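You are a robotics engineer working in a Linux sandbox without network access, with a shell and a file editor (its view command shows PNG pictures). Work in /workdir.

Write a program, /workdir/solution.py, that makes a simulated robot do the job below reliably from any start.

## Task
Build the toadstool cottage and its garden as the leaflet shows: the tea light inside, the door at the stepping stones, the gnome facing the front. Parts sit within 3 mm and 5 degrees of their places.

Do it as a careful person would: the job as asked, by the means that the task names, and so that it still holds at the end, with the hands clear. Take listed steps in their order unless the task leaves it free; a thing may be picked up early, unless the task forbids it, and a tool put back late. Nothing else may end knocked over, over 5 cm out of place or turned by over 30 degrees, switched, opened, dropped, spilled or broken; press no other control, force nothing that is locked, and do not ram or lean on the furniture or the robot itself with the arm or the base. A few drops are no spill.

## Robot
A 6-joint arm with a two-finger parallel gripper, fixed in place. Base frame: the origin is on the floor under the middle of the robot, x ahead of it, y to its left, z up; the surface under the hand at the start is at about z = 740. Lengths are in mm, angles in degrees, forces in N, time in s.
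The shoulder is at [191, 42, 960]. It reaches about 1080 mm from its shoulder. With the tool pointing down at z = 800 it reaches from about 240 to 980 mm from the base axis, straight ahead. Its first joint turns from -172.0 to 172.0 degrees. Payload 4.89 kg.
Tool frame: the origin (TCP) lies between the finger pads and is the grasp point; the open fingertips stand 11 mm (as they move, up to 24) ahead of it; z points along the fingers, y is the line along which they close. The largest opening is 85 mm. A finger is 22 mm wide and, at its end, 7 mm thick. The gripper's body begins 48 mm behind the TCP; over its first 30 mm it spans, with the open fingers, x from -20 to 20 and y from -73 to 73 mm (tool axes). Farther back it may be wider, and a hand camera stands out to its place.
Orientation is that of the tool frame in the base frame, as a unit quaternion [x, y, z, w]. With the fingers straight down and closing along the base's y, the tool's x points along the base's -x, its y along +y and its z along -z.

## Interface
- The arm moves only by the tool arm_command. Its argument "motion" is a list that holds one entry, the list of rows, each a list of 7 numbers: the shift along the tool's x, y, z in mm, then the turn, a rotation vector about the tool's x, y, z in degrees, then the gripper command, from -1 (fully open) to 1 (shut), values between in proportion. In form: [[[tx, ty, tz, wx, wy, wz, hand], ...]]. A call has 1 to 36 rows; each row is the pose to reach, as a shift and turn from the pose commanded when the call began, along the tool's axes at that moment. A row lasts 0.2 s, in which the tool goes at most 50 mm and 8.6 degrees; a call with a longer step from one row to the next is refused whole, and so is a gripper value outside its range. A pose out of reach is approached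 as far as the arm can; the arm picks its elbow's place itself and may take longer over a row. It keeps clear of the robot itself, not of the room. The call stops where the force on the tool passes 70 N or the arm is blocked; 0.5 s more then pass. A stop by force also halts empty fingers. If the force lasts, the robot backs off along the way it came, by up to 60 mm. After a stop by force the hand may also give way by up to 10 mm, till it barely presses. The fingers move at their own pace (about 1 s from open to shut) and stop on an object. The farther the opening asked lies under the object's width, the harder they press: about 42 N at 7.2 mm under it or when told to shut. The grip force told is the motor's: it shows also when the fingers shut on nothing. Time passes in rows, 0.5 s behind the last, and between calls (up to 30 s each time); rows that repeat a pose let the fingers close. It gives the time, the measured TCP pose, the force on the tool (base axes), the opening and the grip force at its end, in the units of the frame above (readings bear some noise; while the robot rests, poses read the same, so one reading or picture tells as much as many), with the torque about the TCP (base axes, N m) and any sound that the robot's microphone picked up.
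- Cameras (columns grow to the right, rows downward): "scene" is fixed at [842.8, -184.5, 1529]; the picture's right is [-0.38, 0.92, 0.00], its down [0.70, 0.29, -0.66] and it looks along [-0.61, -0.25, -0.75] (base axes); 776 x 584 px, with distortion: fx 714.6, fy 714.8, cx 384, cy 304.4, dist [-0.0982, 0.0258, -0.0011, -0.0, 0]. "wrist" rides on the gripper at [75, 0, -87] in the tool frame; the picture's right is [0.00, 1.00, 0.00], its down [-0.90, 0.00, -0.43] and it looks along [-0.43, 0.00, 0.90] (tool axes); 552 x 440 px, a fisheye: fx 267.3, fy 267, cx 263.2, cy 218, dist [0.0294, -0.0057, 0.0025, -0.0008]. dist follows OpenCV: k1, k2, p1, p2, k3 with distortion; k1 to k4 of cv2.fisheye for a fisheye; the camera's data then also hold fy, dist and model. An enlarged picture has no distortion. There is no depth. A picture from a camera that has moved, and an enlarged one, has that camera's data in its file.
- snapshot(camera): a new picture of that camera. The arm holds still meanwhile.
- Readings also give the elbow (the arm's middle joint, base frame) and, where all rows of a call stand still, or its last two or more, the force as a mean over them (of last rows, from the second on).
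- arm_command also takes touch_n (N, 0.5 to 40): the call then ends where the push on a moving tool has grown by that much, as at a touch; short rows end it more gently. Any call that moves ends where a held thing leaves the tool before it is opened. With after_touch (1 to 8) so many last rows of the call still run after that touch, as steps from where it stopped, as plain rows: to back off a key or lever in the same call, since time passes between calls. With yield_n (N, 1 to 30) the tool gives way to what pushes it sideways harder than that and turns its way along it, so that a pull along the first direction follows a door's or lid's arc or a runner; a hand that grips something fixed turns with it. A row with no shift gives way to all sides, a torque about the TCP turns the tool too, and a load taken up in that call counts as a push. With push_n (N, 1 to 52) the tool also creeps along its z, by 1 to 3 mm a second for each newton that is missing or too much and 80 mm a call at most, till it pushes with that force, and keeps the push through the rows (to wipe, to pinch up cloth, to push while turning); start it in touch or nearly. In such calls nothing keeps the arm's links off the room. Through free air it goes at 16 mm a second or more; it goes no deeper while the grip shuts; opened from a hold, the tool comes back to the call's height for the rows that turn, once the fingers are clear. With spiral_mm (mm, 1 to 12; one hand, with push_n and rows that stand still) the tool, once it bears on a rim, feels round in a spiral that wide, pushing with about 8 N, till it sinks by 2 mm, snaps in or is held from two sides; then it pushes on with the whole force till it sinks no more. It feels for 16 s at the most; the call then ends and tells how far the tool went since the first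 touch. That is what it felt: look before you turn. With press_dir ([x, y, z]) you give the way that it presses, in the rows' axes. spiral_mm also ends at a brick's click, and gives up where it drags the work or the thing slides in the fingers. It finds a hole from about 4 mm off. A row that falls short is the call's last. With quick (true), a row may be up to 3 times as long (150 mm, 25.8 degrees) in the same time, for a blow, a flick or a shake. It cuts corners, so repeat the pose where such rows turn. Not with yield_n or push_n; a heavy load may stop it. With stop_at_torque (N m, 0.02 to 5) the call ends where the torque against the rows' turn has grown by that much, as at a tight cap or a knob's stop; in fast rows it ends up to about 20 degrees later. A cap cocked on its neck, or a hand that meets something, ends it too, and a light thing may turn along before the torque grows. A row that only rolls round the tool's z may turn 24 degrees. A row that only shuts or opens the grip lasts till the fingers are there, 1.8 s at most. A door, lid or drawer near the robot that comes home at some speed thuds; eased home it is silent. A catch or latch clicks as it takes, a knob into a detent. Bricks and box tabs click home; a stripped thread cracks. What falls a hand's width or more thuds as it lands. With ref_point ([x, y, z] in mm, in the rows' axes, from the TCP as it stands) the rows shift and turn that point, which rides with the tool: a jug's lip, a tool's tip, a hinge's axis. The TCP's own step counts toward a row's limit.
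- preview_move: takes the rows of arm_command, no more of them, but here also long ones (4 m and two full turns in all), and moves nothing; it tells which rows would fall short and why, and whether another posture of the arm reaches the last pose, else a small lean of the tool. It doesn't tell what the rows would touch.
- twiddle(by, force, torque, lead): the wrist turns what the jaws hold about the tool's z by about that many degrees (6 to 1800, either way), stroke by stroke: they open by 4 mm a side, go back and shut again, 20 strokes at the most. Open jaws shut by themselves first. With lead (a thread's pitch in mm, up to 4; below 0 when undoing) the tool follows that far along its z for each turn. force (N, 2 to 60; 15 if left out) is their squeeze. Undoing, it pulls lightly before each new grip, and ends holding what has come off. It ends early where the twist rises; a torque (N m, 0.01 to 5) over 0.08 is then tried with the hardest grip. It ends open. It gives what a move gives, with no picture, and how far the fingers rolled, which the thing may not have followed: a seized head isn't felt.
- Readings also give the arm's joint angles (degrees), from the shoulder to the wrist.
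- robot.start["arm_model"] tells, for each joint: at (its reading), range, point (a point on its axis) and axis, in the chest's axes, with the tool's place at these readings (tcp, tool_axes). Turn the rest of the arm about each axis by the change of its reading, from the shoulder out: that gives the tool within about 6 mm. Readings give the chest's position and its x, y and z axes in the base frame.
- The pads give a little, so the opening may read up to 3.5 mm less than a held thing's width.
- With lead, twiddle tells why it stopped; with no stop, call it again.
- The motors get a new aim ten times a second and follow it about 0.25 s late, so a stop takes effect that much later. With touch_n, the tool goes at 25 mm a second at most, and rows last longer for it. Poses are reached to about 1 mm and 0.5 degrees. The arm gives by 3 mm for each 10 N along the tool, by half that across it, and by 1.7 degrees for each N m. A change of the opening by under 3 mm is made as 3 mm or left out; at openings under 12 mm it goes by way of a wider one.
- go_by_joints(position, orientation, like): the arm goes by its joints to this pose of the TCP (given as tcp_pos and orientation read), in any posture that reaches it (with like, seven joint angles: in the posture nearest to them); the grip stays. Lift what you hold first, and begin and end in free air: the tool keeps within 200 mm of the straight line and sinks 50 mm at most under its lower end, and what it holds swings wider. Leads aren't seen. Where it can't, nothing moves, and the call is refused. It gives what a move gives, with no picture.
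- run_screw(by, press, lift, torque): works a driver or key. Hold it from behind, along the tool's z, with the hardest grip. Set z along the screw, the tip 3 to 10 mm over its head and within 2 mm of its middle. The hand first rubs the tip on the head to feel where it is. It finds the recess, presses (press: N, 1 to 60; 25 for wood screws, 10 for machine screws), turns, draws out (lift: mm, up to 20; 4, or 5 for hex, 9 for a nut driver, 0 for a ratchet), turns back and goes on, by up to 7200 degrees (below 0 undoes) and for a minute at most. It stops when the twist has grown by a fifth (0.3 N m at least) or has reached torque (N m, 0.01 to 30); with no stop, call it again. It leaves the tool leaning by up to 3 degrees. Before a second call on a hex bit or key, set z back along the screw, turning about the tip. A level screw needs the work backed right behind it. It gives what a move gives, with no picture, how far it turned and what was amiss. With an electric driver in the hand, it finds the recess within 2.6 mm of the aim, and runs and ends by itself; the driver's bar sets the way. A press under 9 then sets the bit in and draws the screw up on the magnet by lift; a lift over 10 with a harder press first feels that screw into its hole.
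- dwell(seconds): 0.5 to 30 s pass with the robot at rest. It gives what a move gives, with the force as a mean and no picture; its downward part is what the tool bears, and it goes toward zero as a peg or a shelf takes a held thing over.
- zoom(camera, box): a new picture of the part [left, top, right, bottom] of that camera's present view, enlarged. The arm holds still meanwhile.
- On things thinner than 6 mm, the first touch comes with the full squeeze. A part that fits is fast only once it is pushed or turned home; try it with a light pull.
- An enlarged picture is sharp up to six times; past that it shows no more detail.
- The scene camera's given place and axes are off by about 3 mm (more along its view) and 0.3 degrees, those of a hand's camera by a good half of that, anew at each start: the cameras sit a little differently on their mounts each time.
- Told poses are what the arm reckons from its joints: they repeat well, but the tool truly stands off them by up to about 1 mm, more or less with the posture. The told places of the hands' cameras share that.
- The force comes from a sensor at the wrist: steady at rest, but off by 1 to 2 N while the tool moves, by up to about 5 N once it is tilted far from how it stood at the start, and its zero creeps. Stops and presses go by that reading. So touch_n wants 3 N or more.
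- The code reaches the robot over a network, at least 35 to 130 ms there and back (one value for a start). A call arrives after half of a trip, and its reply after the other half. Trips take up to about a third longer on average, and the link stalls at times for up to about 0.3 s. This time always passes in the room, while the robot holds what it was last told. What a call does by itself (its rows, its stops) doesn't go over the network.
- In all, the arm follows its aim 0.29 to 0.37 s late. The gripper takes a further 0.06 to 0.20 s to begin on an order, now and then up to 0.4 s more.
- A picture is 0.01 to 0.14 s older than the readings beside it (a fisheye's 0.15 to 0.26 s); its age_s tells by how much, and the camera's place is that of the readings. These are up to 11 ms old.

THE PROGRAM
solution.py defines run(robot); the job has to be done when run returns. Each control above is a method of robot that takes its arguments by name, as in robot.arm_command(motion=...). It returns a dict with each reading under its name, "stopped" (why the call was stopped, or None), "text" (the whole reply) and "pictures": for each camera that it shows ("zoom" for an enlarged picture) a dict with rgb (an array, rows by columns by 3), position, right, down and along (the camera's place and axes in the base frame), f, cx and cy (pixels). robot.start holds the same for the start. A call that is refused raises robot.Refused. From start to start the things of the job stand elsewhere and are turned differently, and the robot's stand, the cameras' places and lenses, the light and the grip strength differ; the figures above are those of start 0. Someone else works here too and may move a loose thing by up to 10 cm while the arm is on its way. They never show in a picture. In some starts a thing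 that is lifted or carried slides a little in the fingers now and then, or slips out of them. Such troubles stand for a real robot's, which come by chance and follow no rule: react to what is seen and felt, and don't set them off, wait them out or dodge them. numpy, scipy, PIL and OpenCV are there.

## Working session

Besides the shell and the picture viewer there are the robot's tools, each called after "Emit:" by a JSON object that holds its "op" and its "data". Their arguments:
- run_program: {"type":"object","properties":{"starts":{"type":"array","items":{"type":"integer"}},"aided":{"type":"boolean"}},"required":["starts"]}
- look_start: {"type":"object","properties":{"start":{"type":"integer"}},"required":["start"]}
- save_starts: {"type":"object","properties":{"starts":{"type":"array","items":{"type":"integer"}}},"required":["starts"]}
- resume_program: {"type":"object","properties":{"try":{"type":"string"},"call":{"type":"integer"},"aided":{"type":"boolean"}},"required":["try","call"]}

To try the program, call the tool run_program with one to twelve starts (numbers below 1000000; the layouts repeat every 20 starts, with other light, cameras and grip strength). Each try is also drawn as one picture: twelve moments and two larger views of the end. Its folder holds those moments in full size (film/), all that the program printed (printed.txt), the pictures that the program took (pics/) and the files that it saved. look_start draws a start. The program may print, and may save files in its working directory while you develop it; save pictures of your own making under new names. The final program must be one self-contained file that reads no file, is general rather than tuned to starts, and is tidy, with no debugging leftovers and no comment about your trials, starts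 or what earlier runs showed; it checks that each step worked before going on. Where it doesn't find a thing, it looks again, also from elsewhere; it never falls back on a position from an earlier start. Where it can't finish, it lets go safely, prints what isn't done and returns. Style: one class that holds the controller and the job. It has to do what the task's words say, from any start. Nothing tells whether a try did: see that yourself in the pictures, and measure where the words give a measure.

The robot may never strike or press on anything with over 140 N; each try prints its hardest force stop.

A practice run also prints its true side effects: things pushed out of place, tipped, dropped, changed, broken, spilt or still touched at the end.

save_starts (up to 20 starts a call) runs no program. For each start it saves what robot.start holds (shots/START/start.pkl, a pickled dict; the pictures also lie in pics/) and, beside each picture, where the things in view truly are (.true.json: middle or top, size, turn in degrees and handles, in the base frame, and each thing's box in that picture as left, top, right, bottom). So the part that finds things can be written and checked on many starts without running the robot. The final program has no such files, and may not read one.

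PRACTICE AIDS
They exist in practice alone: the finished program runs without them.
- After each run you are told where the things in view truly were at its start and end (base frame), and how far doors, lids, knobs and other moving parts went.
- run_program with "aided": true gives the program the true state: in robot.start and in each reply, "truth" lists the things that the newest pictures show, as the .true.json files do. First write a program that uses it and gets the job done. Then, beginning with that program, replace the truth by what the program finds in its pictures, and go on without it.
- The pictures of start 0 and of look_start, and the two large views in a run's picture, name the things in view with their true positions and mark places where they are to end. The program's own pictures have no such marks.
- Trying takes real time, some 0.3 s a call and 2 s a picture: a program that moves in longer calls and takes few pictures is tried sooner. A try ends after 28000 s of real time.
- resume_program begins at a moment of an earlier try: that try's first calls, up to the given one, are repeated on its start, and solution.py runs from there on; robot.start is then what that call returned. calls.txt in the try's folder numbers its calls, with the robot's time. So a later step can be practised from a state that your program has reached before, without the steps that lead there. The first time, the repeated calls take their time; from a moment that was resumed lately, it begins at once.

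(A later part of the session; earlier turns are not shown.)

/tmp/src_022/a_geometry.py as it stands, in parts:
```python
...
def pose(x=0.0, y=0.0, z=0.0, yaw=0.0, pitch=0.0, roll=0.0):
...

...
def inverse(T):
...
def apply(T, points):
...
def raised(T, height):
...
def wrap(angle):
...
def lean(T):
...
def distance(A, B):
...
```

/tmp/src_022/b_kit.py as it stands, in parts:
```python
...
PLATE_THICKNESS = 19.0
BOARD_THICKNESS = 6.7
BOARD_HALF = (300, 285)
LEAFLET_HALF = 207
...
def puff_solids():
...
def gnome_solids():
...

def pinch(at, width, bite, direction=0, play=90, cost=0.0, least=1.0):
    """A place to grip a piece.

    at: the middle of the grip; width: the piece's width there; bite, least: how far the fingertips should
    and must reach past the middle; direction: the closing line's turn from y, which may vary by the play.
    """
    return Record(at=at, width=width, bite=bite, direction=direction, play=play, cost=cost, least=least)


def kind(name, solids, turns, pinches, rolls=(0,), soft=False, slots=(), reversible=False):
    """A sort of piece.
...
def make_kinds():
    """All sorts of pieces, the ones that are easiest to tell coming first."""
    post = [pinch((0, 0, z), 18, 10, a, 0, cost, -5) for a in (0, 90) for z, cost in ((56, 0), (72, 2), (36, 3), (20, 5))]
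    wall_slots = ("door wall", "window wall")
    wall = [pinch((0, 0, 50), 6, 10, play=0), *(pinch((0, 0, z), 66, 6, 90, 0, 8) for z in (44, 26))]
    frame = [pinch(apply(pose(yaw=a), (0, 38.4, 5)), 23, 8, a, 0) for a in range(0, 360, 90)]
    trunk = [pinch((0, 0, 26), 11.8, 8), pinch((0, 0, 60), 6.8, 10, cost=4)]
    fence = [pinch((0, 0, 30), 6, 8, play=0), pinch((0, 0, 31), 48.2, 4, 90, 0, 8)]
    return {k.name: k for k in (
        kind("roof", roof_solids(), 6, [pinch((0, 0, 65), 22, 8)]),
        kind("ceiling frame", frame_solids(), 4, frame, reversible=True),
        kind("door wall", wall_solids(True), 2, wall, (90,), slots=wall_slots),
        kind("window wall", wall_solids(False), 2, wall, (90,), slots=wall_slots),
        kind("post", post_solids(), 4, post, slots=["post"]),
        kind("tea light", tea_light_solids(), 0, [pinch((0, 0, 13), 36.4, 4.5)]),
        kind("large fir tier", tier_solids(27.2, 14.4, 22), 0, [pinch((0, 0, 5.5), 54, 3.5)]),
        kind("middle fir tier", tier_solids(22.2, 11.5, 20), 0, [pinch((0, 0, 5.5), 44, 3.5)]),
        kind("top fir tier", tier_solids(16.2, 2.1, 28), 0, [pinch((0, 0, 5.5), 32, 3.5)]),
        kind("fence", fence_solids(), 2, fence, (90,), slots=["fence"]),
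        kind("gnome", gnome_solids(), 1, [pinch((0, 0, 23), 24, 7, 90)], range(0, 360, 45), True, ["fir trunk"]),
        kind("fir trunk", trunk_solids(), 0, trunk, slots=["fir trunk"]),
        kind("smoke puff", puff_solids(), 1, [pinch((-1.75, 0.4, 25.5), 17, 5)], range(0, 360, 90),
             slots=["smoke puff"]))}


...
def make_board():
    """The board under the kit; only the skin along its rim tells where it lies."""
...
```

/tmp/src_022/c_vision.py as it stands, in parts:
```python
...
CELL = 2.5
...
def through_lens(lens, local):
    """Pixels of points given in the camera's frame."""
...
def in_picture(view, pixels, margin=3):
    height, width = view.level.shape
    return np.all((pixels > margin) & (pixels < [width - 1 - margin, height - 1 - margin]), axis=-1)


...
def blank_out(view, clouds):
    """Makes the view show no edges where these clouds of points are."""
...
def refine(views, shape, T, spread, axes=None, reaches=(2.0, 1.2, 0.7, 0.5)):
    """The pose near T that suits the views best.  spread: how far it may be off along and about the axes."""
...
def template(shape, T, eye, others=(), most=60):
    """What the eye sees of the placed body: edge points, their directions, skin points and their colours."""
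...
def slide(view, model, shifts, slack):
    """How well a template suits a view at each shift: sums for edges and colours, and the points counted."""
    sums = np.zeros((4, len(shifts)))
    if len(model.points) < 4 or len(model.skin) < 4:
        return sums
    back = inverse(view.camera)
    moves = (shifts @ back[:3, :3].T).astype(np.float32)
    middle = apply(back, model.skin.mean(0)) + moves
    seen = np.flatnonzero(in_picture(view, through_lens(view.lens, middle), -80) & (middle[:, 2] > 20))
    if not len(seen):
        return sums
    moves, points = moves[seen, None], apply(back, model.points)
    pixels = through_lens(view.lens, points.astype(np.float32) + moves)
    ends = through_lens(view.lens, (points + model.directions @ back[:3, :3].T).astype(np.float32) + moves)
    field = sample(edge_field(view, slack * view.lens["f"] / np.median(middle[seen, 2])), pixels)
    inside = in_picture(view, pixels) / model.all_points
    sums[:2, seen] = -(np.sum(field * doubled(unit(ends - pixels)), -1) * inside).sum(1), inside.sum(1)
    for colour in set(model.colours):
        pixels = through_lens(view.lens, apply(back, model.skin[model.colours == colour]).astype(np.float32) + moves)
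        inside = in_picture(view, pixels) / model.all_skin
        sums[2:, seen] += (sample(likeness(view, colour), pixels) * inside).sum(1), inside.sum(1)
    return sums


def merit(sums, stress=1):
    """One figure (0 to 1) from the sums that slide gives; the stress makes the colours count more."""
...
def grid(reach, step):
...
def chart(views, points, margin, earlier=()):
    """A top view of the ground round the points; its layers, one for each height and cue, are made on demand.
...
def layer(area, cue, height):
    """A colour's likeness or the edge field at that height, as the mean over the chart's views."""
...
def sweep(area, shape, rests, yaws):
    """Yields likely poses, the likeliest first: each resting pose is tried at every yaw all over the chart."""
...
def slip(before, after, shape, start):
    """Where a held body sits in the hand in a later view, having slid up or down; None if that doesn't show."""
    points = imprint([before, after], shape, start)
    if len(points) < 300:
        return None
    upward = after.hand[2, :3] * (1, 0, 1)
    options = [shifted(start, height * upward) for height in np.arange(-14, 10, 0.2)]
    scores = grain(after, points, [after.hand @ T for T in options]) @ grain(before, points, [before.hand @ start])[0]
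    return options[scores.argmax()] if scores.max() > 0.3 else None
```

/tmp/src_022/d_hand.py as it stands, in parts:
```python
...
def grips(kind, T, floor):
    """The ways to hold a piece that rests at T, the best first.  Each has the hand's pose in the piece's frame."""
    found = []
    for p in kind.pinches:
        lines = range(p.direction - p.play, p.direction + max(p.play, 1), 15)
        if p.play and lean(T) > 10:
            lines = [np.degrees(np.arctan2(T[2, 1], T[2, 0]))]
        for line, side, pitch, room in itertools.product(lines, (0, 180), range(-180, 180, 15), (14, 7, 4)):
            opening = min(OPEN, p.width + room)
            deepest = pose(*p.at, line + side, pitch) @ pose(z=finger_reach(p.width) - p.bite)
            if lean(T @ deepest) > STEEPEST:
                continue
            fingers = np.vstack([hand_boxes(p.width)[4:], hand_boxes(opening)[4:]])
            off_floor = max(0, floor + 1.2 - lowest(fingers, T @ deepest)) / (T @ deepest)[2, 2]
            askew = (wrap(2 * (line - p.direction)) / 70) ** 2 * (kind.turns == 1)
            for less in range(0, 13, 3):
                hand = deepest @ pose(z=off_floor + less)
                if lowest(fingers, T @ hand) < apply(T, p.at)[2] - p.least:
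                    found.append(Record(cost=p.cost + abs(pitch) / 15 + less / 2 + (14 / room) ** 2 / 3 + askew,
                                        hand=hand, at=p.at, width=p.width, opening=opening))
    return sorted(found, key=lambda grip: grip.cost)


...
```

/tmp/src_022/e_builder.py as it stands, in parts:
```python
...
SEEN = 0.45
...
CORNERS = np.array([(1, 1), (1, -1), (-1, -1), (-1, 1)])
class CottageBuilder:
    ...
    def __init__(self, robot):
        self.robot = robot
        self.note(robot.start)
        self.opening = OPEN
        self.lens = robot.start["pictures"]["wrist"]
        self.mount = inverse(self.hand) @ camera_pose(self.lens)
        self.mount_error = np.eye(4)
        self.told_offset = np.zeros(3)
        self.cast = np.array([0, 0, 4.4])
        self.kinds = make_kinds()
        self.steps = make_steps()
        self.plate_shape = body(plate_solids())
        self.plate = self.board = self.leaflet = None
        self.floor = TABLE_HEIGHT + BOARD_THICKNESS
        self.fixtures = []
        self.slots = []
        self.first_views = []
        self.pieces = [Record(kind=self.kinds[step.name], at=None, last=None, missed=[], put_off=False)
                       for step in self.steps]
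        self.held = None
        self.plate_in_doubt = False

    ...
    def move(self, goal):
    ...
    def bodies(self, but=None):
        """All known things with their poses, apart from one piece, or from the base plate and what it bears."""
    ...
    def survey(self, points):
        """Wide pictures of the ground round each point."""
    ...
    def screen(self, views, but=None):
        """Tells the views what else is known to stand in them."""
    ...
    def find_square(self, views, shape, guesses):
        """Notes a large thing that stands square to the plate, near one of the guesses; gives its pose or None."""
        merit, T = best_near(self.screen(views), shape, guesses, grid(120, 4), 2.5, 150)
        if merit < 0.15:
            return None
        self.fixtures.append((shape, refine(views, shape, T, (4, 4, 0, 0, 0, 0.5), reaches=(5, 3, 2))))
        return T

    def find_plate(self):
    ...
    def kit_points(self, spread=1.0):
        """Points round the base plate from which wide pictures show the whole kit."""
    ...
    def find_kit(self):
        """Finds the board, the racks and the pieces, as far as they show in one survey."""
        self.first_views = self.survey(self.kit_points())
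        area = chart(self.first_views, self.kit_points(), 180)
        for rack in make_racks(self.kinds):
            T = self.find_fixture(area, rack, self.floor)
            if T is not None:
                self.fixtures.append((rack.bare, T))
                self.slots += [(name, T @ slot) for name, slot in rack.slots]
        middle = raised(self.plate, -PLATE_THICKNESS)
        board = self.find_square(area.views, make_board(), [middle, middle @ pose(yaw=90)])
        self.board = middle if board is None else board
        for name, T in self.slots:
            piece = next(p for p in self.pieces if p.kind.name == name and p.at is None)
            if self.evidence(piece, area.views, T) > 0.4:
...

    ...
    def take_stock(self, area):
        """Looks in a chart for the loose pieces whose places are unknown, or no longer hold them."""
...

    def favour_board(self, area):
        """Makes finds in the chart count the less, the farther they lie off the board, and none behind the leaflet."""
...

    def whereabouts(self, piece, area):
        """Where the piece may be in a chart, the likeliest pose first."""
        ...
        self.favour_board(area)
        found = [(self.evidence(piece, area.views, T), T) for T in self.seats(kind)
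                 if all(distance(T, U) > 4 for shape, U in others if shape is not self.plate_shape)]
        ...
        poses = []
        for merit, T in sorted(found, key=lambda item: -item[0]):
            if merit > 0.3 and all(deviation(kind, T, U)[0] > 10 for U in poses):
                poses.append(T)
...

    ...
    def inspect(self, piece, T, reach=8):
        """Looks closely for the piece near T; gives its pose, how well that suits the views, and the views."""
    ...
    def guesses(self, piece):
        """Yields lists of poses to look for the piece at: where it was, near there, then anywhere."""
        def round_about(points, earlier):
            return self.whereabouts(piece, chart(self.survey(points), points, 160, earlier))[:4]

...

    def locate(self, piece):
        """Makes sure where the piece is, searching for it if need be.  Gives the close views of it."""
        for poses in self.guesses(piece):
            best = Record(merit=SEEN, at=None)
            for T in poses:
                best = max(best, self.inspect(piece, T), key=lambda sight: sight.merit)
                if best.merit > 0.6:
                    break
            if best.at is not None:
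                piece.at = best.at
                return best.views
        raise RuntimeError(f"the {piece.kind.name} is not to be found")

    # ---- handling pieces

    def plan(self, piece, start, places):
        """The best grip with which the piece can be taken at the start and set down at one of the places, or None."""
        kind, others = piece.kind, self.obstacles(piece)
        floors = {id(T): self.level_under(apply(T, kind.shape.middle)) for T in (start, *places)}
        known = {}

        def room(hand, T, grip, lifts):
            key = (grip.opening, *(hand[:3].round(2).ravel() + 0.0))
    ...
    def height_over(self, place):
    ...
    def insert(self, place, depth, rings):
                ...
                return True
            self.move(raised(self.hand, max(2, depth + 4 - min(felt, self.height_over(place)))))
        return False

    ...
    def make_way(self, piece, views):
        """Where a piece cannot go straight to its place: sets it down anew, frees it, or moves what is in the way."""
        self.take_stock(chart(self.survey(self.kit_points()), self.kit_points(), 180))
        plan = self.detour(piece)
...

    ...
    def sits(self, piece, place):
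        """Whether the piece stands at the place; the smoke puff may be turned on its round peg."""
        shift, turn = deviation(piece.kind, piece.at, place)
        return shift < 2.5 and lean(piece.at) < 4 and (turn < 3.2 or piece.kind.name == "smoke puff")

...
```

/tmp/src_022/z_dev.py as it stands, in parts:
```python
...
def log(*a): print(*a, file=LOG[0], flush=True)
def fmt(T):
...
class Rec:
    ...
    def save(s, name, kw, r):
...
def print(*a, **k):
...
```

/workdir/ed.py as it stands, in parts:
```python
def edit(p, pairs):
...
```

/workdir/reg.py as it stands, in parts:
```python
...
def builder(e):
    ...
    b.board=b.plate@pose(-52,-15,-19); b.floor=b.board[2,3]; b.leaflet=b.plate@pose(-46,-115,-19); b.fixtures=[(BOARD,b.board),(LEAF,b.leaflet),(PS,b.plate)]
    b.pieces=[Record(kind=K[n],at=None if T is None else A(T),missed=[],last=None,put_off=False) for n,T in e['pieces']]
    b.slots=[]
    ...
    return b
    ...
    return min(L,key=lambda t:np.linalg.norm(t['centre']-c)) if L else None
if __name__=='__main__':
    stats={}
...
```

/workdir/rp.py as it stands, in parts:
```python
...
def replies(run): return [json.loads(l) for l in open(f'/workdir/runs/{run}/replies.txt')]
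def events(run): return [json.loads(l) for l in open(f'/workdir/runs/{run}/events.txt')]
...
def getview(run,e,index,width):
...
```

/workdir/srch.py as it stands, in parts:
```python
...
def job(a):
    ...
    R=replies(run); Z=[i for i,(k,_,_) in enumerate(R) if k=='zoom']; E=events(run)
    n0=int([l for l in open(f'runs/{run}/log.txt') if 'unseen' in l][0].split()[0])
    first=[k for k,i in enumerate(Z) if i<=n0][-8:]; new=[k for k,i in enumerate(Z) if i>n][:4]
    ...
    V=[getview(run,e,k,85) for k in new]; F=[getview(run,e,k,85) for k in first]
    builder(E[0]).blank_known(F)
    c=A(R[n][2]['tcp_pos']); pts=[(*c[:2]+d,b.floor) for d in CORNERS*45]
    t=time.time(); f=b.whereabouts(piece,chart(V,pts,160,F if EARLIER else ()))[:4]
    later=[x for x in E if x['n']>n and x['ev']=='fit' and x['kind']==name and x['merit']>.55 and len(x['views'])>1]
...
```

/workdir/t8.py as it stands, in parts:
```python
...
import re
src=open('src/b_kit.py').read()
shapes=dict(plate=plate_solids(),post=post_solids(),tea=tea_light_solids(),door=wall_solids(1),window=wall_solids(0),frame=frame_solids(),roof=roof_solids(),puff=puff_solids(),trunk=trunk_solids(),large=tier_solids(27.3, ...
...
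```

View /workdir/pics/a.png

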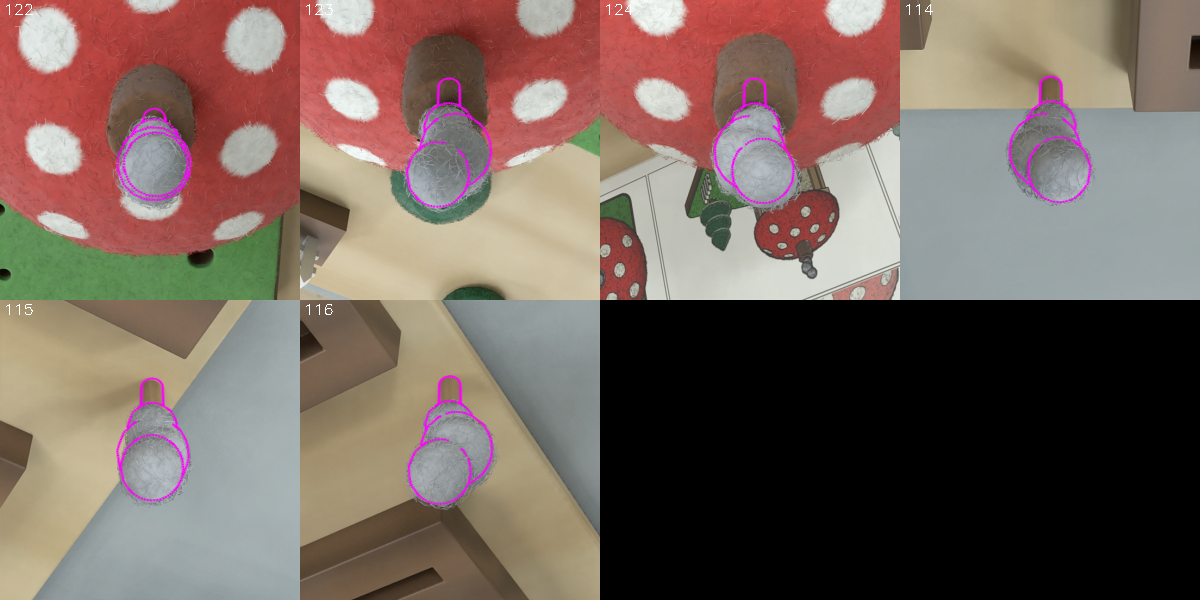

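```bash
cd /workdir && cat > /tmp/e1.py <<'EOF'
from ed import edit
edit('c_vision.py',[("np.arange(-14, 10, 0.2)","np.arange(-34, 12, 0.2)")])
edit('b_kit.py' if 'def pinch' in open('src/b_kit.py').read() else 'a_geometry.py',[
("def pinch(at, width, bite, direction=0, play=90, cost=0.0, least=1.0):","def pinch(at, width, bite, direction=0, play=90, cost=0.0, least=1.0, bias=0.0):"),
("""    and must reach past the middle; direction: the closing line's turn from y, which may vary by the play.
""","""    and must reach past the middle; direction: the closing line's turn from y, which may vary by the play;
    bias: what it costs to vary it by 30 degrees.
"""),
("play=play, cost=cost, least=least)","play=play, cost=cost, least=least, bias=bias)"),
("""        kind("gnome", gnome_solids(), 1, [pinch((0, 0, 23), 24, 7, 90)], range(0, 360, 45), True, ["fir trunk"]),
""","""        kind("gnome", gnome_solids(), 1, gnome, range(0, 360, 45), soft=True, slots=["fir trunk"]),
"""),
("""        kind("smoke puff", puff_solids(), 1, [pinch((-1.75, 0.4, 25.5), 17, 5)], range(0, 360, 90),
             slots=["smoke puff"]))}""","""        kind("smoke puff", puff_solids(), 1, puff, range(0, 360, 90), slots=["smoke puff"]))}"""),
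("""    return {k.name: k for k in (""","""    gnome = [pinch((0, 0, 23), 24, 7, 90, bias=0.73)]
    puff = [pinch((-1.75, 0.4, 25.5), 17, 5, bias=4)]
    return {k.name: k for k in ("""),
])
edit('d_hand.py',[("askew = (wrap(2 * (line - p.direction)) / 70) ** 2 * (kind.turns == 1)","askew = p.bias * (wrap(2 * (line - p.direction)) / 60) ** 2")])
edit('e_builder.py',[
(("    def locate(self, piece):","    # ---- handling pieces"),'''    def locate(self, piece):
        """Makes sure where the piece is, searching for it if need be.  Gives the close views of it.

        Where grips have failed, the piece must show more clearly before the search ends.
        """
        best = Record(worth=0, at=None)
        for poses in self.guesses(piece):
            for T in poses:
                sight = self.inspect(piece, T)
                sight.worth = sight.merit - 0.05 * min(2, sum(distance(hand, sight.at) < 70 for hand in piece.missed))
                if sight.merit > SEEN and sight.worth > best.worth:
                    best = sight
                if best.worth > 0.6:
                    break
            if best.worth > SEEN:
                break
        if best.at is None:
            raise RuntimeError(f"the {piece.kind.name} is not to be found")
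        piece.at = best.at
        return best.views

'''),
("""            self.move(raised(self.hand, max(2, depth + 4 - min(felt, self.height_over(place)))))
""","""            entered = depth - min(felt, self.height_over(place))
            self.move(raised(self.hand, 4 + (max(entered, -2) if entered > -3 else depth)))
"""),
('''"""Whether the piece stands at the place; the smoke puff may be turned on its round peg."""''','''"""Whether the piece stands at the place; the turn of the woolly smoke puff shows only roughly."""'''),
('''and (turn < 3.2 or piece.kind.name == "smoke puff")''','''and turn < (20 if piece.kind.name == "smoke puff" else 3.2)'''),
])
EOF
python /tmp/e1.py; cat ed.py | head -20; grep -n "def locate" -A24 src/e_builder.py | tail -6; grep -n "cand smoke" runs/022_start52/log.txt runs/022_start59/log.txt | cut -c1-200
```

```text
def edit(p, pairs):
    p='/workdir/src/'+p if '/' not in p else p
    s=open(p).read()
    for a,b in pairs:
        if isinstance(a,tuple):
            i=s.index(a[0]); j=s.index(a[1],i) if a[1] else len(s); s=s[:i]+b+s[j:]
        else:
            assert a in s,(p,a); s=s.replace(a,b)
    open(p,'w').write(s)
588-        return best.views
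589-
590-    # ---- handling pieces
591-
592-    def plan(self, piece, start, places):
593-        """The best grip with which the piece can be taken at the start and set down at one of the places, or None."""
runs/022_start52/log.txt:15:  88    66   cand smoke puff 1.2s 0.49(94.0 -357.9 746.5|-129.9 0.0 0.0) 0.46(197.3 -345.2 746.6|39.6 0.0 0.0)
runs/022_start52/log.txt:16:  88    66   cand smoke puff 8.8s 0.52(99.8 -354.5 760.3|-113.6 0.0 0.0) 0.50(199.7 -350.5 760.5|-116.6 0.0 0.0)
runs/022_start52/log.txt:17:  88    66   cand smoke puff 13.9s 0.55(190.8 -351.3 763.4|25.5 18.0 3.2) 0.51(88.4 -360.6 760.8|22.9 17.3 0.2)
runs/022_start52/log.txt:257:1191  1215   cand smoke puff 0.8s 0.33(23.4 -381.7 751.1|148.7 0.0 0.0) 0.31(23.4 -416.6 745.2|-30.2 0.0 0.0)
runs/022_start52/log.txt:258:1191  1215   cand smoke puff 3.8s 0.51(70.8 -381.9 740.7|48.4 70.7 54.0) 0.47(367.8 -373.7 758.9|13.4 66.6 9.2)
runs/022_start52/log.txt:259:1191  1215   cand smoke puff 5.0s 0.42(24.2 -401.4 761.9|-53.8 16.4 -7.1) 0.36(16.9 -477.6 746.1|0.4 14.0 1.5)
runs/022_start52/log.txt:270:1343  1328   cand smoke puff 1.4s 0.48(197.4 -345.3 746.0|40.1 0.0 0.0) 0.33(18.1 -770.4 745.0|-70.5 0.0 0.0)
runs/022_start52/log.txt:271:1343  1328   cand smoke puff 9.0s 0.55(220.7 -326.0 765.1|31.4 -74.5 7.0) 0.50(98.3 -352.6 761.5|8.7 0.0 0.0)
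runs/022_start52/log.txt:272:1343  1328   cand smoke puff 14.1s 0.42(164.1 -346.3 746.7|-164.7 16.4 1.6) 0.41(197.9 -342.1 749.0|-162.7 24.5 -2.8)
runs/022_start52/log.txt:279:1440  1419   cand smoke puff 1.4s 0.42(-1.3 -748.6 747.0|-55.7 0.0 0.0) 0.40(-2.9 -740.9 745.7|-86.2 0.0 0.0)
runs/022_start52/log.txt:280:1440  1419   cand smoke puff 6.8s 0.59(631.6 -415.7 740.2|153.4 0.0 0.0) 0.52(7.0 -355.4 762.9|6.7 0.0 0.0)
runs/022_start52/log.txt:281:1440  1419   cand smoke puff 12.6s 0.51(1.8 -706.2 777.1|-117.6 -77.6 -158.2) 0.51(25.2 -351.1 765.1|-166.3 28.1 -0.6)
runs/022_start59/log.txt:16:  90    73   cand smoke puff 0.5s 0.44(163.6 -310.5 746.7|6.4 0.0 0.0) 0.38(-31.1 -683.3 746.4|-70.0 0.0 0.0)
runs/022_start59/log.txt:17:  90    73   cand smoke puff 4.8s 0.49(13.3 -331.7 762.0|-148.5 0.0 0.0) 0.45(-15.4 -344.2 747.5|13.0 76.1 5.0)
runs/022_start59/log.txt:18:  90    73   cand smoke puff 11.3s 0.50(-27.7 -756.0 752.2|110.5 86.9 3.1) 0.45(170.5 -309.0 764.7|-156.8 25.1 0.8)
runs/022_start59/log.txt:159: 821   905   cand smoke puff 1.0s 0.31(-39.5 -642.8 746.7|102.8 0.0 0.0) 0.28(-47.6 -686.7 750.2|-83.4 0.0 0.0)
runs/022_start59/log.txt:160: 821   905   cand smoke puff 4.8s 0.46(-31.4 -577.0 745.9|53.6 0.0 0.0) 0.41(-40.2 -831.0 738.7|-76.1 72.7 6.3)
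runs/022_start59/log.txt:161: 821   905   cand smoke puff 5.6s 0.41(-32.9 -725.9 765.2|-90.4 -67.0 171.7) 0.39(-33.0 -769.2 769.4|-89.8 -68.9 171.7)
runs/022_start59/log.txt:172: 939  1018   cand smoke puff 1.8s 0.38(-31.1 -718.8 746.5|-71.5 0.0 0.0) 0.00(331.8 -716.4 746.7|109.6 0.0 0.0)
runs/022_start59/log.txt:173: 939  1018   cand smoke puff 5.8s 0.45(-45.8 -707.7 742.7|-102.3 81.4 -18.4) 0.42(-20.8 -745.4 766.6|-85.9 -79.6 24.8)
runs/022_start59/log.txt:174: 939  1018   cand smoke puff 11.0s 0.46(-27.0 -755.8 751.2|125.9 81.1 15.6) 0.39(-30.4 -711.7 746.2|-85.7 14.4 3.0)
runs/022_start59/log.txt:185:1067  1137   cand smoke puff 1.3s 0.53(6.9 -330.5 747.8|31.2 0.0 0.0) 0.50(-43.6 -715.9 747.0|-72.1 0.0 0.0)
runs/022_start59/log.txt:186:1067  1137   cand smoke puff 6.3s 0.69(573.7 -551.9 745.6|-48.3 76.5 -50.0)
```

```bash
cd /workdir && cat > t23.py <<'EOF'
"""t23.py run: first survey -> puff candidates"""
from reg import *
import time
def first(run):
    R=replies(run); Z=[i for i,(k,_,_) in enumerate(R) if k=='zoom']; E=events(run)
    n0=int([l for l in open(f'runs/{run}/log.txt') if 'unseen' in l][0].split()[0])
    idx=[k for k,i in enumerate(Z) if i<=n0][-8:]
    e=E[0]; b=builder(e); return b,[getview(run,e,k,85) for k in idx],R,Z,idx
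if __name__=='__main__':
  ims=[]
  for run in sys.argv[1:]:
    b,F,R,Z,idx=first(run)
    piece=[p for p in b.pieces if p.kind.name=='smoke puff'][0]; piece.at=None
    tr=[x['centre'] for k in idx for x in R[Z[k]][2].get('truth') or [] if 'puff' in x['name']]
    area=chart(F,b.kit_points(),180); b.favour_board(area); k=piece.kind
    print(run,'true',tr[:1])
    rests=[raised(T,b.floor+l) for T in [np.eye(4),*k.lying] for l in (-6.7,0,15)]
    for up,poses in itertools.groupby(rests,lambda T:lean(T)<1):
        G=list(itertools.islice(sweep(area,k.shape,list(poses),np.arange(0,360,15)),120))
        d=[np.linalg.norm(apply(T,k.shape.middle)[:2]-tr[0][:2]) for T in G] if tr else []
        print('  upright',up,'rank of true',[i for i,x in enumerate(d) if x<12][:3],'of',len(G))
    im=np.dstack([layer(area,'grey',756),np.abs(layer(area,'edges',756)),0.3*area.wanted]); im=np.uint8(np.clip(im,0,1)*255).copy()
    for i,T in enumerate(G[:12]):
        p=((apply(T,k.shape.middle)[:2]-area.ground[0,0])/CELL).astype(int); cv2.circle(im,tuple(p),7,(255,255,255))
    if tr: cv2.circle(im,tuple(((A(tr[0][:2])-area.ground[0,0])/CELL).astype(int)),10,(0,255,255))
    ims.append(cv2.resize(im[::-1],None,fx=1.7,fy=1.7))
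  from PIL import Image
  h=max(i.shape[0] for i in ims); Image.fromarray(np.hstack([np.pad(i,((0,h-i.shape[0]),(0,0),(0,0))) for i in ims])).save('pics/a.png')
EOF
python t23.py 022_start52 022_start59
```

```text
022_start52 true [[632.0, -416.0, 760.0]]
  upright True rank of true [37] of 120
  upright False rank of true [69, 78] of 120
022_start59 true [[593.0, -552.0, 748.0]]
  upright True rank of true [9] of 120
  upright False rank of true [30] of 120
```

View /workdir/pics/a.png

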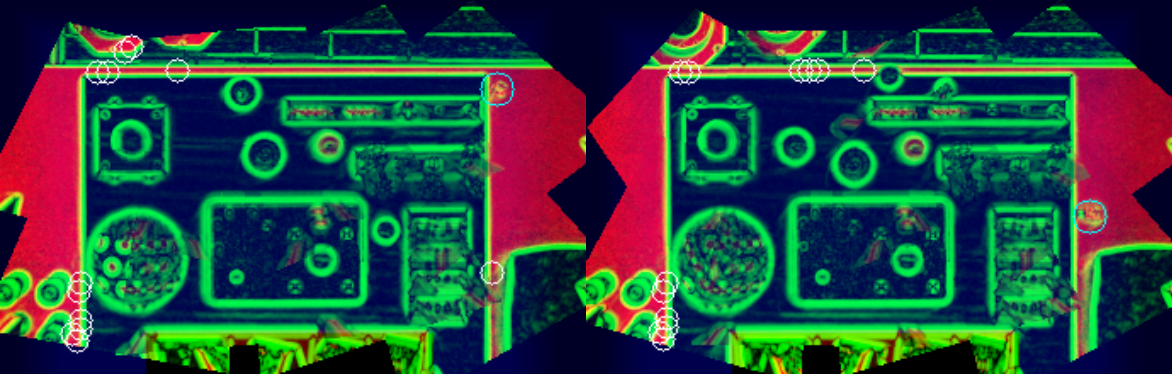

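```bash
cd /workdir && cat > t24.py <<'EOF'
from t23 import *
def blank_rim(b,views):
    corners=np.c_[CORNERS*BOARD_HALF,np.zeros(4)]
    clouds=[apply(b.board,[p+(0,0,z) for p in (a+(c-a)*k/6,a+(c-a)*(k+1)/6) for z in (0,-BOARD_THICKNESS)]) for a,c in zip(corners,np.roll(corners,1,0)) for k in range(6)]
    for v in views: blank_out(v,clouds)
for run in sys.argv[1:]:
    b,F,R,Z,idx=first(run)
    b.fixtures=b.fixtures[1:]; b.board=b.find_square(F,BOARD,[b.board]); b.board=b.fixtures[-1][1]; print(fmt(inverse(b.plate)@b.board))
    piece=[p for p in b.pieces if p.kind.name=='smoke puff'][0]; piece.at=None
    tr=[x['centre'] for k in idx for x in R[Z[k]][2].get('truth') or [] if 'puff' in x['name']]
    blank_rim(b,F)
    area=chart(F,b.kit_points(),180); b.favour_board(area); k=piece.kind
    print(run,'true',tr[:1])
    rests=[raised(T,b.floor+l) for T in [np.eye(4),*k.lying] for l in (-6.7,0,15)]
    for up,poses in itertools.groupby(rests,lambda T:lean(T)<1):
        G=list(itertools.islice(sweep(area,k.shape,list(poses),np.arange(0,360,15)),120))
        d=[np.linalg.norm(apply(T,k.shape.middle)[:2]-tr[0][:2]) for T in G] if tr else []
        print('  upright',up,'rank of true',[i for i,x in enumerate(d) if x<12][:3],'of',len(G), [tuple(T[:2,3].round().astype(int).tolist()) for T in G[:10]])
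    print([fmt(T) for T in b.whereabouts(piece,area)[:4]])
EOF
python t24.py 022_start52 022_start59
```

```text
(-52.4 -15.0 -19.0|-0.0 0.0 0.0)
022_start52 true [[632.0, -416.0, 760.0]]
  upright True rank of true [9] of 120 [(89, -361), (197, -351), (14, -766), (77, -361), (67, -671), (84, -641), (57, -361), (22, -754), (184, -349), (632, -414)]
  upright False rank of true [39, 72] of 120 [(114, -348), (66, -371), (52, -364), (-11, -798), (-26, -746), (169, -357), (16, -754), (-6, -729), (152, -354), (-1, -699)]
['(190.8 -351.3 763.4|25.5 18.0 3.2)', '(99.8 -354.5 760.3|-113.6 0.0 0.0)', '(122.3 -343.3 763.2|169.8 66.0 -24.0)', '(91.0 -356.5 739.2|-9.1 0.0 0.0)']
(-52.3 -15.0 -19.0|0.1 0.0 0.0)
022_start59 true [[593.0, -552.0, 748.0]]
  upright True rank of true [6, 85] of 120 [(-33, -714), (19, -326), (159, -314), (37, -311), (-28, -704), (4, -301), (594, -551), (27, -316), (177, -301), (9, -331)]
  upright False rank of true [3] of 120 [(-60, -748), (-13, -335), (-51, -706), (575, -557), (-55, -679), (184, -303), (-79, -696), (47, -309), (39, -323), (-88, -721)]
['(573.2 -551.9 748.2|-75.9 76.9 -77.2)', '(-14.1 -331.5 764.5|-8.7 79.3 -15.1)', '(13.3 -331.7 762.0|-148.5 0.0 0.0)', '(-44.8 -698.0 763.6|-83.7 76.0 -12.5)']
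```

```bash
cd /workdir && cat > /tmp/e2.py <<'EOF'
from ed import edit
edit('e_builder.py',[
("""        self.pieces = [Record(kind=self.kinds[step.name], at=None, last=None, missed=[], put_off=False)
""","""        self.pieces = [Record(kind=self.kinds[step.name], at=None, last=None, missed=[], refuted=[], put_off=False)
"""),
("""        self.fixtures.append((shape, refine(views, shape, T, (4, 4, 0, 0, 0, 0.5), reaches=(5, 3, 2))))
        return T
""","""        T = refine(views, shape, T, (4, 4, 0, 0, 0, 0.5), reaches=(5, 3, 2))
        self.fixtures.append((shape, T))
        return T
"""),
("""        area = chart(self.first_views, self.kit_points(), 180)
        for rack in""","""        middle = raised(self.plate, -PLATE_THICKNESS)
        board = self.find_square(self.first_views, make_board(), [middle, middle @ pose(yaw=90)])
        self.board = middle if board is None else board
        area = self.kit_chart(self.first_views, self.kit_points())
        for rack in"""),
("""        middle = raised(self.plate, -PLATE_THICKNESS)
        board = self.find_square(area.views, make_board(), [middle, middle @ pose(yaw=90)])
        self.board = middle if board is None else board
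        for name, T in self.slots:
            piece""","""        for name, T in self.slots:
            piece"""),
(("    def favour_board(self, area):","        found = [(self.evidence"),'''    def kit_chart(self, views, points, earlier=()):
        """A chart in which the board's rim does not show, and in which finds count the less, the farther they
        lie off the board; none counts behind the leaflet."""
        corners = np.c_[CORNERS * BOARD_HALF, np.zeros(4)]
        rim = [apply(self.board, [a, b, a - (0, 0, BOARD_THICKNESS), b - (0, 0, BOARD_THICKNESS)])
               for k in range(4) for a, b in itertools.pairwise(np.linspace(corners[k - 1], corners[k], 9))]
        for view in views:
            blank_out(view, rim)
        area = chart(views, points, 170, earlier)
        ground = np.dstack([area.ground, area.wanted])
        off_board = (np.abs(apply(inverse(self.board), ground)[..., :2]) - BOARD_HALF).max(-1)
        area.wanted = np.interp(off_board, (30, 100), (1, 0.5))
        if self.leaflet is not None:
            u, v, _ = np.moveaxis(apply(inverse(self.leaflet), ground), -1, 0)
            area.wanted *= (np.abs(u) > LEAFLET_HALF + 5) | (v > 5)
        return area

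    def whereabouts(self, piece, area):
        """Where the piece may be in a chart, the likeliest pose first."""
        def trust(spots):
            return 0.8 ** sum(np.linalg.norm(spots - T[:2, 3], axis=-1) < 20 for T in piece.refuted)

        kind, others = piece.kind, self.bodies(piece)
        area = Record(**{**vars(area), "wanted": area.wanted * trust(area.ground)})
'''),
("""        for merit, T in sorted(found, key=lambda item: -item[0]):
            if merit > 0.3""","""        for merit, T in sorted(found, key=lambda item: -item[0] * trust(item[1][:2, 3])):
            if merit > 0.3"""),
("""self.whereabouts(piece, chart(self.survey(points), points, 160, earlier))[:4]""","""self.whereabouts(piece, self.kit_chart(self.survey(points), points, earlier))[:4]"""),
("""self.take_stock(chart(self.survey(self.kit_points()), self.kit_points(), 180))""","""self.take_stock(self.kit_chart(self.survey(self.kit_points()), self.kit_points()))"""),
("""                if sight.merit > SEEN and sight.worth > best.worth:
                    best = sight
""","""                if sight.merit > SEEN and sight.worth > best.worth:
                    best = sight
                if sight.merit < SEEN and T is not piece.last:
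                    piece.refuted.append(T)
"""),
("""        piece.at = best.at
        return best.views""","""        piece.at, piece.refuted = best.at, []
        return best.views"""),
])
EOF
python /tmp/e2.py; python --version; sed -i 's/missed=\[\],last=None/missed=[],refuted=[],last=None/' reg.py
sed -i 's/chart(V,pts,160,F if EARLIER else ())/b.kit_chart(V,pts,F if EARLIER else ())/; s/builder(E\[0\]).blank_known(F)/b0=builder(E[0]); b0.kit_chart(F,b0.kit_points()); b0.blank_known(F)/' srch.py
cat > t24.py <<'EOF'
from t23 import *
for run in sys.argv[1:]:
    b,F,R,Z,idx=first(run)
    b.fixtures=b.fixtures[1:]; fx=b.fixtures; b.fixtures=fx[:2]; P=b.pieces; b.pieces=[]; m=raised(b.plate,-19)
    b.board=b.find_square(F,BOARD,[m,m@pose(yaw=90)]); print(fmt(inverse(b.plate)@b.board)); b.fixtures+=fx[2:]; b.pieces=P
    piece=[p for p in b.pieces if p.kind.name=='smoke puff'][0]; piece.at=None
    tr=[x['centre'] for k in idx for x in R[Z[k]][2].get('truth') or [] if 'puff' in x['name']]
    area=b.kit_chart(F,b.kit_points()); print(run,'true',tr[:1])
    for k in range(3):
        W=b.whereabouts(piece,area)[:4]; print([fmt(T) for T in W]); piece.refuted+=W
        if any(np.linalg.norm(apply(T,piece.kind.shape.middle)-tr[0])<12 for T in W): break
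EOF
python t24.py 022_start52 022_start59 022_start47
```

```text
Python 3.13.15
(-52.4 -15.0 -19.0|-0.0 0.0 0.0)
022_start52 true [[632.0, -416.0, 760.0]]
['(190.8 -351.3 763.4|25.5 18.0 3.2)', '(99.8 -354.5 760.3|-113.6 0.0 0.0)', '(122.3 -343.3 763.2|169.8 66.0 -24.0)', '(91.0 -356.5 739.2|-9.1 0.0 0.0)']
['(47.6 -356.3 740.2|-25.1 0.0 0.0)', '(-18.2 -808.8 741.7|136.7 4.9 73.1)', '(58.3 -360.8 762.3|-132.7 0.0 0.0)', '(629.8 -415.7 745.8|142.6 0.0 0.0)']
(-52.3 -15.0 -19.0|0.1 0.0 0.0)
022_start59 true [[593.0, -552.0, 748.0]]
['(573.2 -551.9 748.2|-75.9 76.9 -77.2)', '(-14.1 -331.5 764.5|-8.7 79.3 -15.1)', '(13.3 -331.7 762.0|-148.5 0.0 0.0)', '(-65.0 -747.1 748.3|127.6 -1.0 77.4)']
(-43.1 -15.2 -19.0|-0.0 0.0 0.0)
022_start47 true [[462.0, -570.0, 767.0]]
['(461.6 -570.5 745.5|-37.5 0.0 0.0)', '(94.2 -358.7 746.2|-129.6 0.0 0.0)', '(18.1 -770.2 744.9|85.7 0.0 0.0)']
```

```bash
cd /workdir && grep -h "square" runs/022_*/log.txt | awk 'NR%2==0' ; timeout 560 python srch.py . 022_start43 022_start44 022_start49 022_start51 022_start52 022_start59 021_start19 021_start12 2>&1 | cut -c1-150
```

```text
  99    76   square 1 (-52.1 -14.8 0.0|0.1 0.0 0.0)
  89    72   square 1 (-52.3 -15.1 0.0|0.1 0.0 0.0)
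  88    70   square 1 (-52.2 -15.2 0.0|-0.0 0.0 0.0)
  89    68   square 1 (-51.9 -15.1 0.0|-0.0 0.0 0.0)
  90    74   square 1 (40.7 -14.9 0.0|0.0 0.0 0.0)
  88    66   square 1 (-52.4 -15.0 0.0|-0.0 0.0 0.0)
  90    73   square 1 (-52.3 -15.0 0.0|0.1 0.0 0.0)
start43 303 post 43 16s: 7/0 100/91[ 370. -650.] 91/95[ 397. -717.] 90/87[ 397. -799.]
start43 1247 fence 176 0s: 1/0
start52 839 window wall 117 18s: 14/180[ 525. -683.] 26/0[ 545. -688.] 27/0[ 505. -679.] 107/19[ 454. -781.]
start19 177 post 27 18s: 2/0 86/31[ 438. -561.] 98/0[ 440. -572.] 99/61[ 436. -587.]
start19 448 post 63 0s: 2/0
start19 558 post 79 6s: 2/0 86/0[ 440. -608.] 70/94[ 452. -498.] 82/0[ 438. -600.]
start19 11320 window wall 109 0s: 1/0
start19 11390 window wall 119 1s: 2/0
start19 11496 fir trunk 135 9s: 1/71 201/91[ 492. -615.] 70/91[ 463. -486.] 83/90[ 417. -486.]
start19 19359 middle fir tier 207 1s: 1/0
start19 19471 top fir tier 223 1s: 1/0
start19 19585 fence 239 2s: 149/0[ 250. -465.] 277/0[ 110. -340.]
start19 23336 gnome 278 25s: 1/108
start12 237 post 35 13s: 1/90 93/145[ 499. -676.] 66/89[ 436. -467.] 91/11[ 483. -650.]
start12 1297 window wall 80 0s: 1/0
start12 1409 window wall 96 0s: 1/0
start12 1522 fir trunk 112 12s: 55/140[ 555. -490.] 57/96[ 558. -491.] 52/156[ 538. -446.] 26/167[ 573. -427.]
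start12 1850 middle fir tier 156 1s: 0/0
```

```bash
cd /workdir && cat > t25.py <<'EOF'
from t23 import *
import glob
for run in sorted(os.path.basename(r) for r in glob.glob('runs/02[0-2]_*')):
    try: b,F,R,Z,idx=first(run)
    except Exception as e: continue
    b.fixtures=b.fixtures[1:3]; b.pieces=[]; m=raised(b.plate,-19); b.screen(F)
    sh=grid(120,4); out=[]
    S=[sum(slide(v,template(BOARD,T,v.camera[:3,3],v.others,150),sh,2.5) for v in F) for T in (m,m@pose(yaw=90))]
    S=np.hstack(S); sh2=np.vstack([sh,sh])
    for f in (merit(S), S[0]*S[2]/np.maximum(S[3],.5), S[0]):
        k=f.argmax(); far=np.linalg.norm(sh2-sh2[k],axis=1)>12
        out.append('%s%s %.2f/%.2f'%(sh2[k,:2].astype(int),'R'*int(k>=len(sh)),f[k],f[far].max()))
    print(run,*out,S[:,k].round(2))
EOF
python t25.py
```

```text
020_start1 [-48 -16] 0.68/0.54 [-48 -16] 0.23/0.17 [-48 -16] 0.37/0.30 [0.37 0.44 0.31 0.44]
020_start10 [-52 -16] 0.84/0.76 [-52 -16] 0.48/0.43 [-52 -16] 0.59/0.58 [0.59 0.69 0.54 0.65]
020_start2 [ -4 -32]R 0.50/0.49 [ 44 -16] 0.15/0.14 [ 56 -16]R 0.32/0.30 [0.32 0.59 0.09 0.66]
020_start5 [-48 -16] 0.56/0.46 [-48 -16] 0.16/0.12 [-48 -12] 0.31/0.30 [0.31 0.44 0.18 0.45]
020_start6 [-16 -16] 0.52/0.52 [ 52 -32]R 0.16/0.15 [ 56 -16]R 0.30/0.29 [0.3  0.59 0.09 0.65]
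020_start7 [-48 -16] 0.69/0.53 [-48 -16] 0.24/0.17 [-48 -16] 0.36/0.31 [0.36 0.44 0.33 0.46]
020_start8 [-44 -16] 0.52/0.48 [-44 -16] 0.14/0.14 [-48 -12] 0.32/0.31 [0.32 0.43 0.21 0.45]
021_start0 [-52 -16] 0.83/0.74 [-48 -16] 0.39/0.29 [-48 -16] 0.53/0.39 [0.53 0.62 0.5  0.67]
021_start12 [-48 -16] 0.66/0.52 [-48 -16] 0.22/0.16 [-48 -16] 0.36/0.31 [0.36 0.43 0.3  0.43]
021_start13 [-44 -16] 0.55/0.54 [ 40 -16] 0.16/0.16 [-48   0] 0.34/0.31 [0.34 0.42 0.09 0.4 ]
021_start19 [-48 -12] 0.51/0.49 [ 56 -32]R 0.14/0.14 [-48   0] 0.33/0.31 [0.33 0.43 0.08 0.43]
021_start4 [-44 -16] 0.53/0.50 [ 52 -32]R 0.15/0.15 [ 56 -16]R 0.30/0.29 [0.3  0.59 0.09 0.66]
021_start9 [-44 -16] 0.58/0.54 [ 60 -32]R 0.18/0.17 [-48 -12] 0.34/0.31 [0.34 0.44 0.23 0.44]
022_start43 [-52 -16] 0.82/0.73 [-52 -16] 0.46/0.39 [-52 -16] 0.60/0.58 [0.6  0.68 0.51 0.67]
022_start44 [-48 -16] 0.64/0.51 [-48 -16] 0.21/0.16 [-48 -16] 0.34/0.30 [0.34 0.44 0.3  0.45]
022_start47 [-44 -16] 0.58/0.53 [-44 -16] 0.17/0.17 [-48 -12] 0.34/0.30 [0.34 0.43 0.22 0.45]
022_start49 [-48 -16] 0.66/0.54 [-48 -16] 0.22/0.17 [-48 -16] 0.36/0.31 [0.36 0.44 0.31 0.44]
022_start51 [ -4 -32]R 0.54/0.53 [ 40 -16] 0.17/0.17 [ 56 -16]R 0.31/0.31 [0.31 0.59 0.09 0.66]
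022_start52 [-48 -16] 0.68/0.53 [-48 -16] 0.23/0.17 [-48 -16] 0.37/0.31 [0.37 0.45 0.31 0.45]
022_start59 [-52 -16] 0.77/0.70 [-52 -16] 0.32/0.29 [-48   0] 0.51/0.42 [0.51 0.69 0.19 0.59]
```

```bash
cd /workdir && python - <<'EOF'
from ed import edit
edit('c_vision.py',[("""    seen = np.flatnonzero(in_picture(view, through_lens(view.lens, middle), -80) & (middle[:, 2] > 20))
""","""    size = np.linalg.norm(model.points - model.skin.mean(0), axis=1).max()
    margin = 1.3 * size * view.lens["f"] / np.maximum(middle[:, 2:], 20)
    seen = np.flatnonzero(in_picture(view, through_lens(view.lens, middle), -margin) & (middle[:, 2] > 20))
"""),
("""    return np.all((pixels > margin) & (pixels < [width - 1 - margin, height - 1 - margin]), axis=-1)""",
"""    return np.all((pixels > margin) & (pixels < np.array([width - 1, height - 1]) - margin), axis=-1)""")])
EOF
time python t25.py | cut -c1-100
```

```text
020_start1 [-52 -16] 0.86/0.74 [-52 -16] 0.70/0.51 [-52 -16] 0.85/0.79 [0.85 0.95 0.84 1.02]
020_start10 [-52 -16] 0.84/0.73 [-52 -16] 0.71/0.54 [-52 -16] 0.88/0.86 [0.88 1.01 0.81 1.01]
020_start2 [-52 -16] 0.80/0.69 [-52 -16] 0.60/0.41 [-52 -16] 0.78/0.77 [0.78 0.93 0.78 1.02]
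020_start5 [-52 -16] 0.76/0.71 [-52 -16] 0.55/0.45 [-52   0] 0.80/0.77 [0.8  0.93 0.44 0.97]
020_start6 [-52 -16] 0.82/0.71 [-52 -16] 0.63/0.47 [-52 -16] 0.80/0.80 [0.8  0.94 0.82 1.05]
020_start7 [-52 -16] 0.83/0.72 [-52 -16] 0.66/0.48 [-52 -16] 0.84/0.80 [0.84 0.95 0.83 1.06]
020_start8 [-52 -16] 0.80/0.70 [-52 -16] 0.61/0.44 [-52 -16] 0.81/0.80 [0.81 0.95 0.78 1.03]
021_start0 [-52 -16] 0.84/0.69 [-52 -16] 0.67/0.46 [-52 -16] 0.84/0.77 [0.84 0.94 0.86 1.09]
021_start12 [-52 -16] 0.84/0.71 [-52 -16] 0.67/0.45 [-52 -16] 0.83/0.79 [0.83 0.94 0.77 0.97]
021_start13 [-52 -16] 0.85/0.72 [-52 -16] 0.67/0.44 [-52 -16] 0.81/0.77 [0.81 0.93 0.85 1.03]
021_start19 [-52 -16] 0.80/0.70 [-52 -16] 0.61/0.45 [-52 -16] 0.81/0.80 [0.81 0.97 0.8  1.05]
021_start4 [-52 -16] 0.83/0.71 [-52 -16] 0.64/0.46 [-52 -16] 0.82/0.78 [0.82 0.93 0.78 1.  ]
021_start9 [-52 -16] 0.83/0.69 [-52 -16] 0.65/0.45 [-52 -16] 0.83/0.79 [0.83 0.95 0.82 1.05]
022_start43 [-52 -16] 0.82/0.72 [-52 -16] 0.68/0.50 [-52 -16] 0.89/0.87 [0.89 1.01 0.78 1.02]
022_start44 [-52 -16] 0.83/0.71 [-52 -16] 0.65/0.46 [-52 -16] 0.83/0.80 [0.83 0.95 0.81 1.04]
022_start47 [-52 -16] 0.85/0.72 [-52 -16] 0.68/0.49 [-52 -16] 0.85/0.79 [0.85 0.95 0.83 1.03]
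022_start49 [-52 -16] 0.84/0.70 [-52 -16] 0.67/0.45 [-52 -16] 0.82/0.78 [0.82 0.95 0.83 1.03]
022_start51 [-52 -16] 0.83/0.70 [-52 -16] 0.63/0.44 [-52 -16] 0.80/0.76 [0.8  0.92 0.79 1.  ]
022_start52 [-52 -16] 0.84/0.72 [-52 -16] 0.67/0.47 [-52 -16] 0.84/0.79 [0.84 0.95 0.85 1.06]
022_start59 [-52 -16] 0.81/0.71 [-52 -16] 0.65/0.50 [-52 -16] 0.86/0.84 [0.86 1.   0.78 1.03]
real	0m45.512s
user	0m46.667s
sys	0m0.659s
```

```bash
cd /workdir && cat > t26.py <<'EOF'
"""find_kit on recorded first surveys"""
from t23 import *
import glob
from multiprocessing import Pool
def job(run):
    try: b,F,R,Z,idx=first(run)
    except Exception as e: return ''
    ref=[(p.kind.name,p.at) for p in b.pieces]; fx=b.fixtures[3:]
    b.fixtures=b.fixtures[1:3]; b.slots=[]
    for p in b.pieces: p.at=None
    b.survey=lambda pts:F
    t=time.time(); b.find_kit()
    tr={}
    for k in idx:
        for x in R[Z[k]][2].get('truth') or []:
            if 'centre' in x: tr[x['name'],tuple(x['centre'])]=x
    bad=[]
    for p in b.pieces:
        n=p.kind.name
        if p.at is None: bad.append(n+' unseen'); continue
        c=apply(p.at,p.kind.shape.middle)
        L=[x['centre'] for x in tr.values() if all(w in x['name'] for w in n.split())]+[apply(T,p.kind.shape.middle) for m,T in ref if m==n and T is not None and n in('fence','gnome')]
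        d=min([np.linalg.norm(c-x) for x in L],default=-1)
        if d>5: bad.append('%s %.0f'%(n,d))
    return '%s %.0fs racks %s %s'%(run,time.time()-t,[round(min(distance(T,U) for _,U in b.fixtures),1) for _,T in fx],bad)
if __name__=='__main__':
    with Pool(2) as P:
        for r in P.imap(job,sorted(os.path.basename(r) for r in glob.glob('runs/02[0-2]_*'))):
            if r: print(r.replace('np.float64',''),flush=True)
EOF
timeout 570 python t26.py
```

```text
020_start1 65s racks [(128.2), (50.8), (145.2), (1.0)] ['post 10', 'fence 347', 'fence 347']
020_start10 63s racks [(17.4), (50.7), (145.4), (1.6)] ['post 41', 'fence 393', 'fence 346']
020_start2 83s racks [(17.4), (50.7), (145.9), (0.9)] ['post 14', 'fence 17', 'fence 17']
020_start5 25s racks [(16.8), (50.3), (145.3), (0.7)] ['post 11', 'fence 17', 'fence 345']
020_start6 23s racks [(14.6), (50.6), (145.3), (1.0)] ['post 8', 'fence 14', 'fence 14']
020_start7 49s racks [(17.3), (50.5), (145.7), (1.5)] ['post 6', 'fence 345', 'fence 308']
020_start8 36s racks [(13.7), (50.8), (145.5), (1.5)] ['post 29', 'door wall 8', 'fence 13', 'fence 13']
021_start0 60s racks [(24.3), (50.5), (145.6), (1.1)] ['post 274', 'fence 345', 'fence 345']
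021_start12 80s racks [(17.8), (51.0), (145.5), (1.7)] ['post 16', 'smoke puff 442', 'fence 17', 'fence 345']
021_start13 113s racks [(127.9), (50.8), (145.6), (1.3)] ['post 11', 'door wall 9', 'fence 345']
021_start19 130s racks [(127.6), (50.4), (145.6), (1.4)] ['post 272', 'window wall 6', 'door wall 112', 'fence 346', 'fence unseen']
021_start4 58s racks [(16.9), (50.5), (145.4), (1.0)] ['post 30', 'fence 17', 'fence 346']
021_start9 91s racks [(128.1), (50.8), (145.3), (1.9)] ['door wall 8', 'fence 348', 'fence 347']
022_start43 96s racks [(19.7), (50.7), (145.9), (1.0)] ['post 276', 'window wall 16', 'fence 347', 'fence 310']
022_start44 58s racks [(17.3), (50.5), (145.6), (1.0)] ['post 30', 'fence 17', 'fence 345']
022_start47 68s racks [(17.6), (50.8), (145.2), (1.4)] ['post 9', 'door wall 9', 'fence 17', 'fence 346']
```

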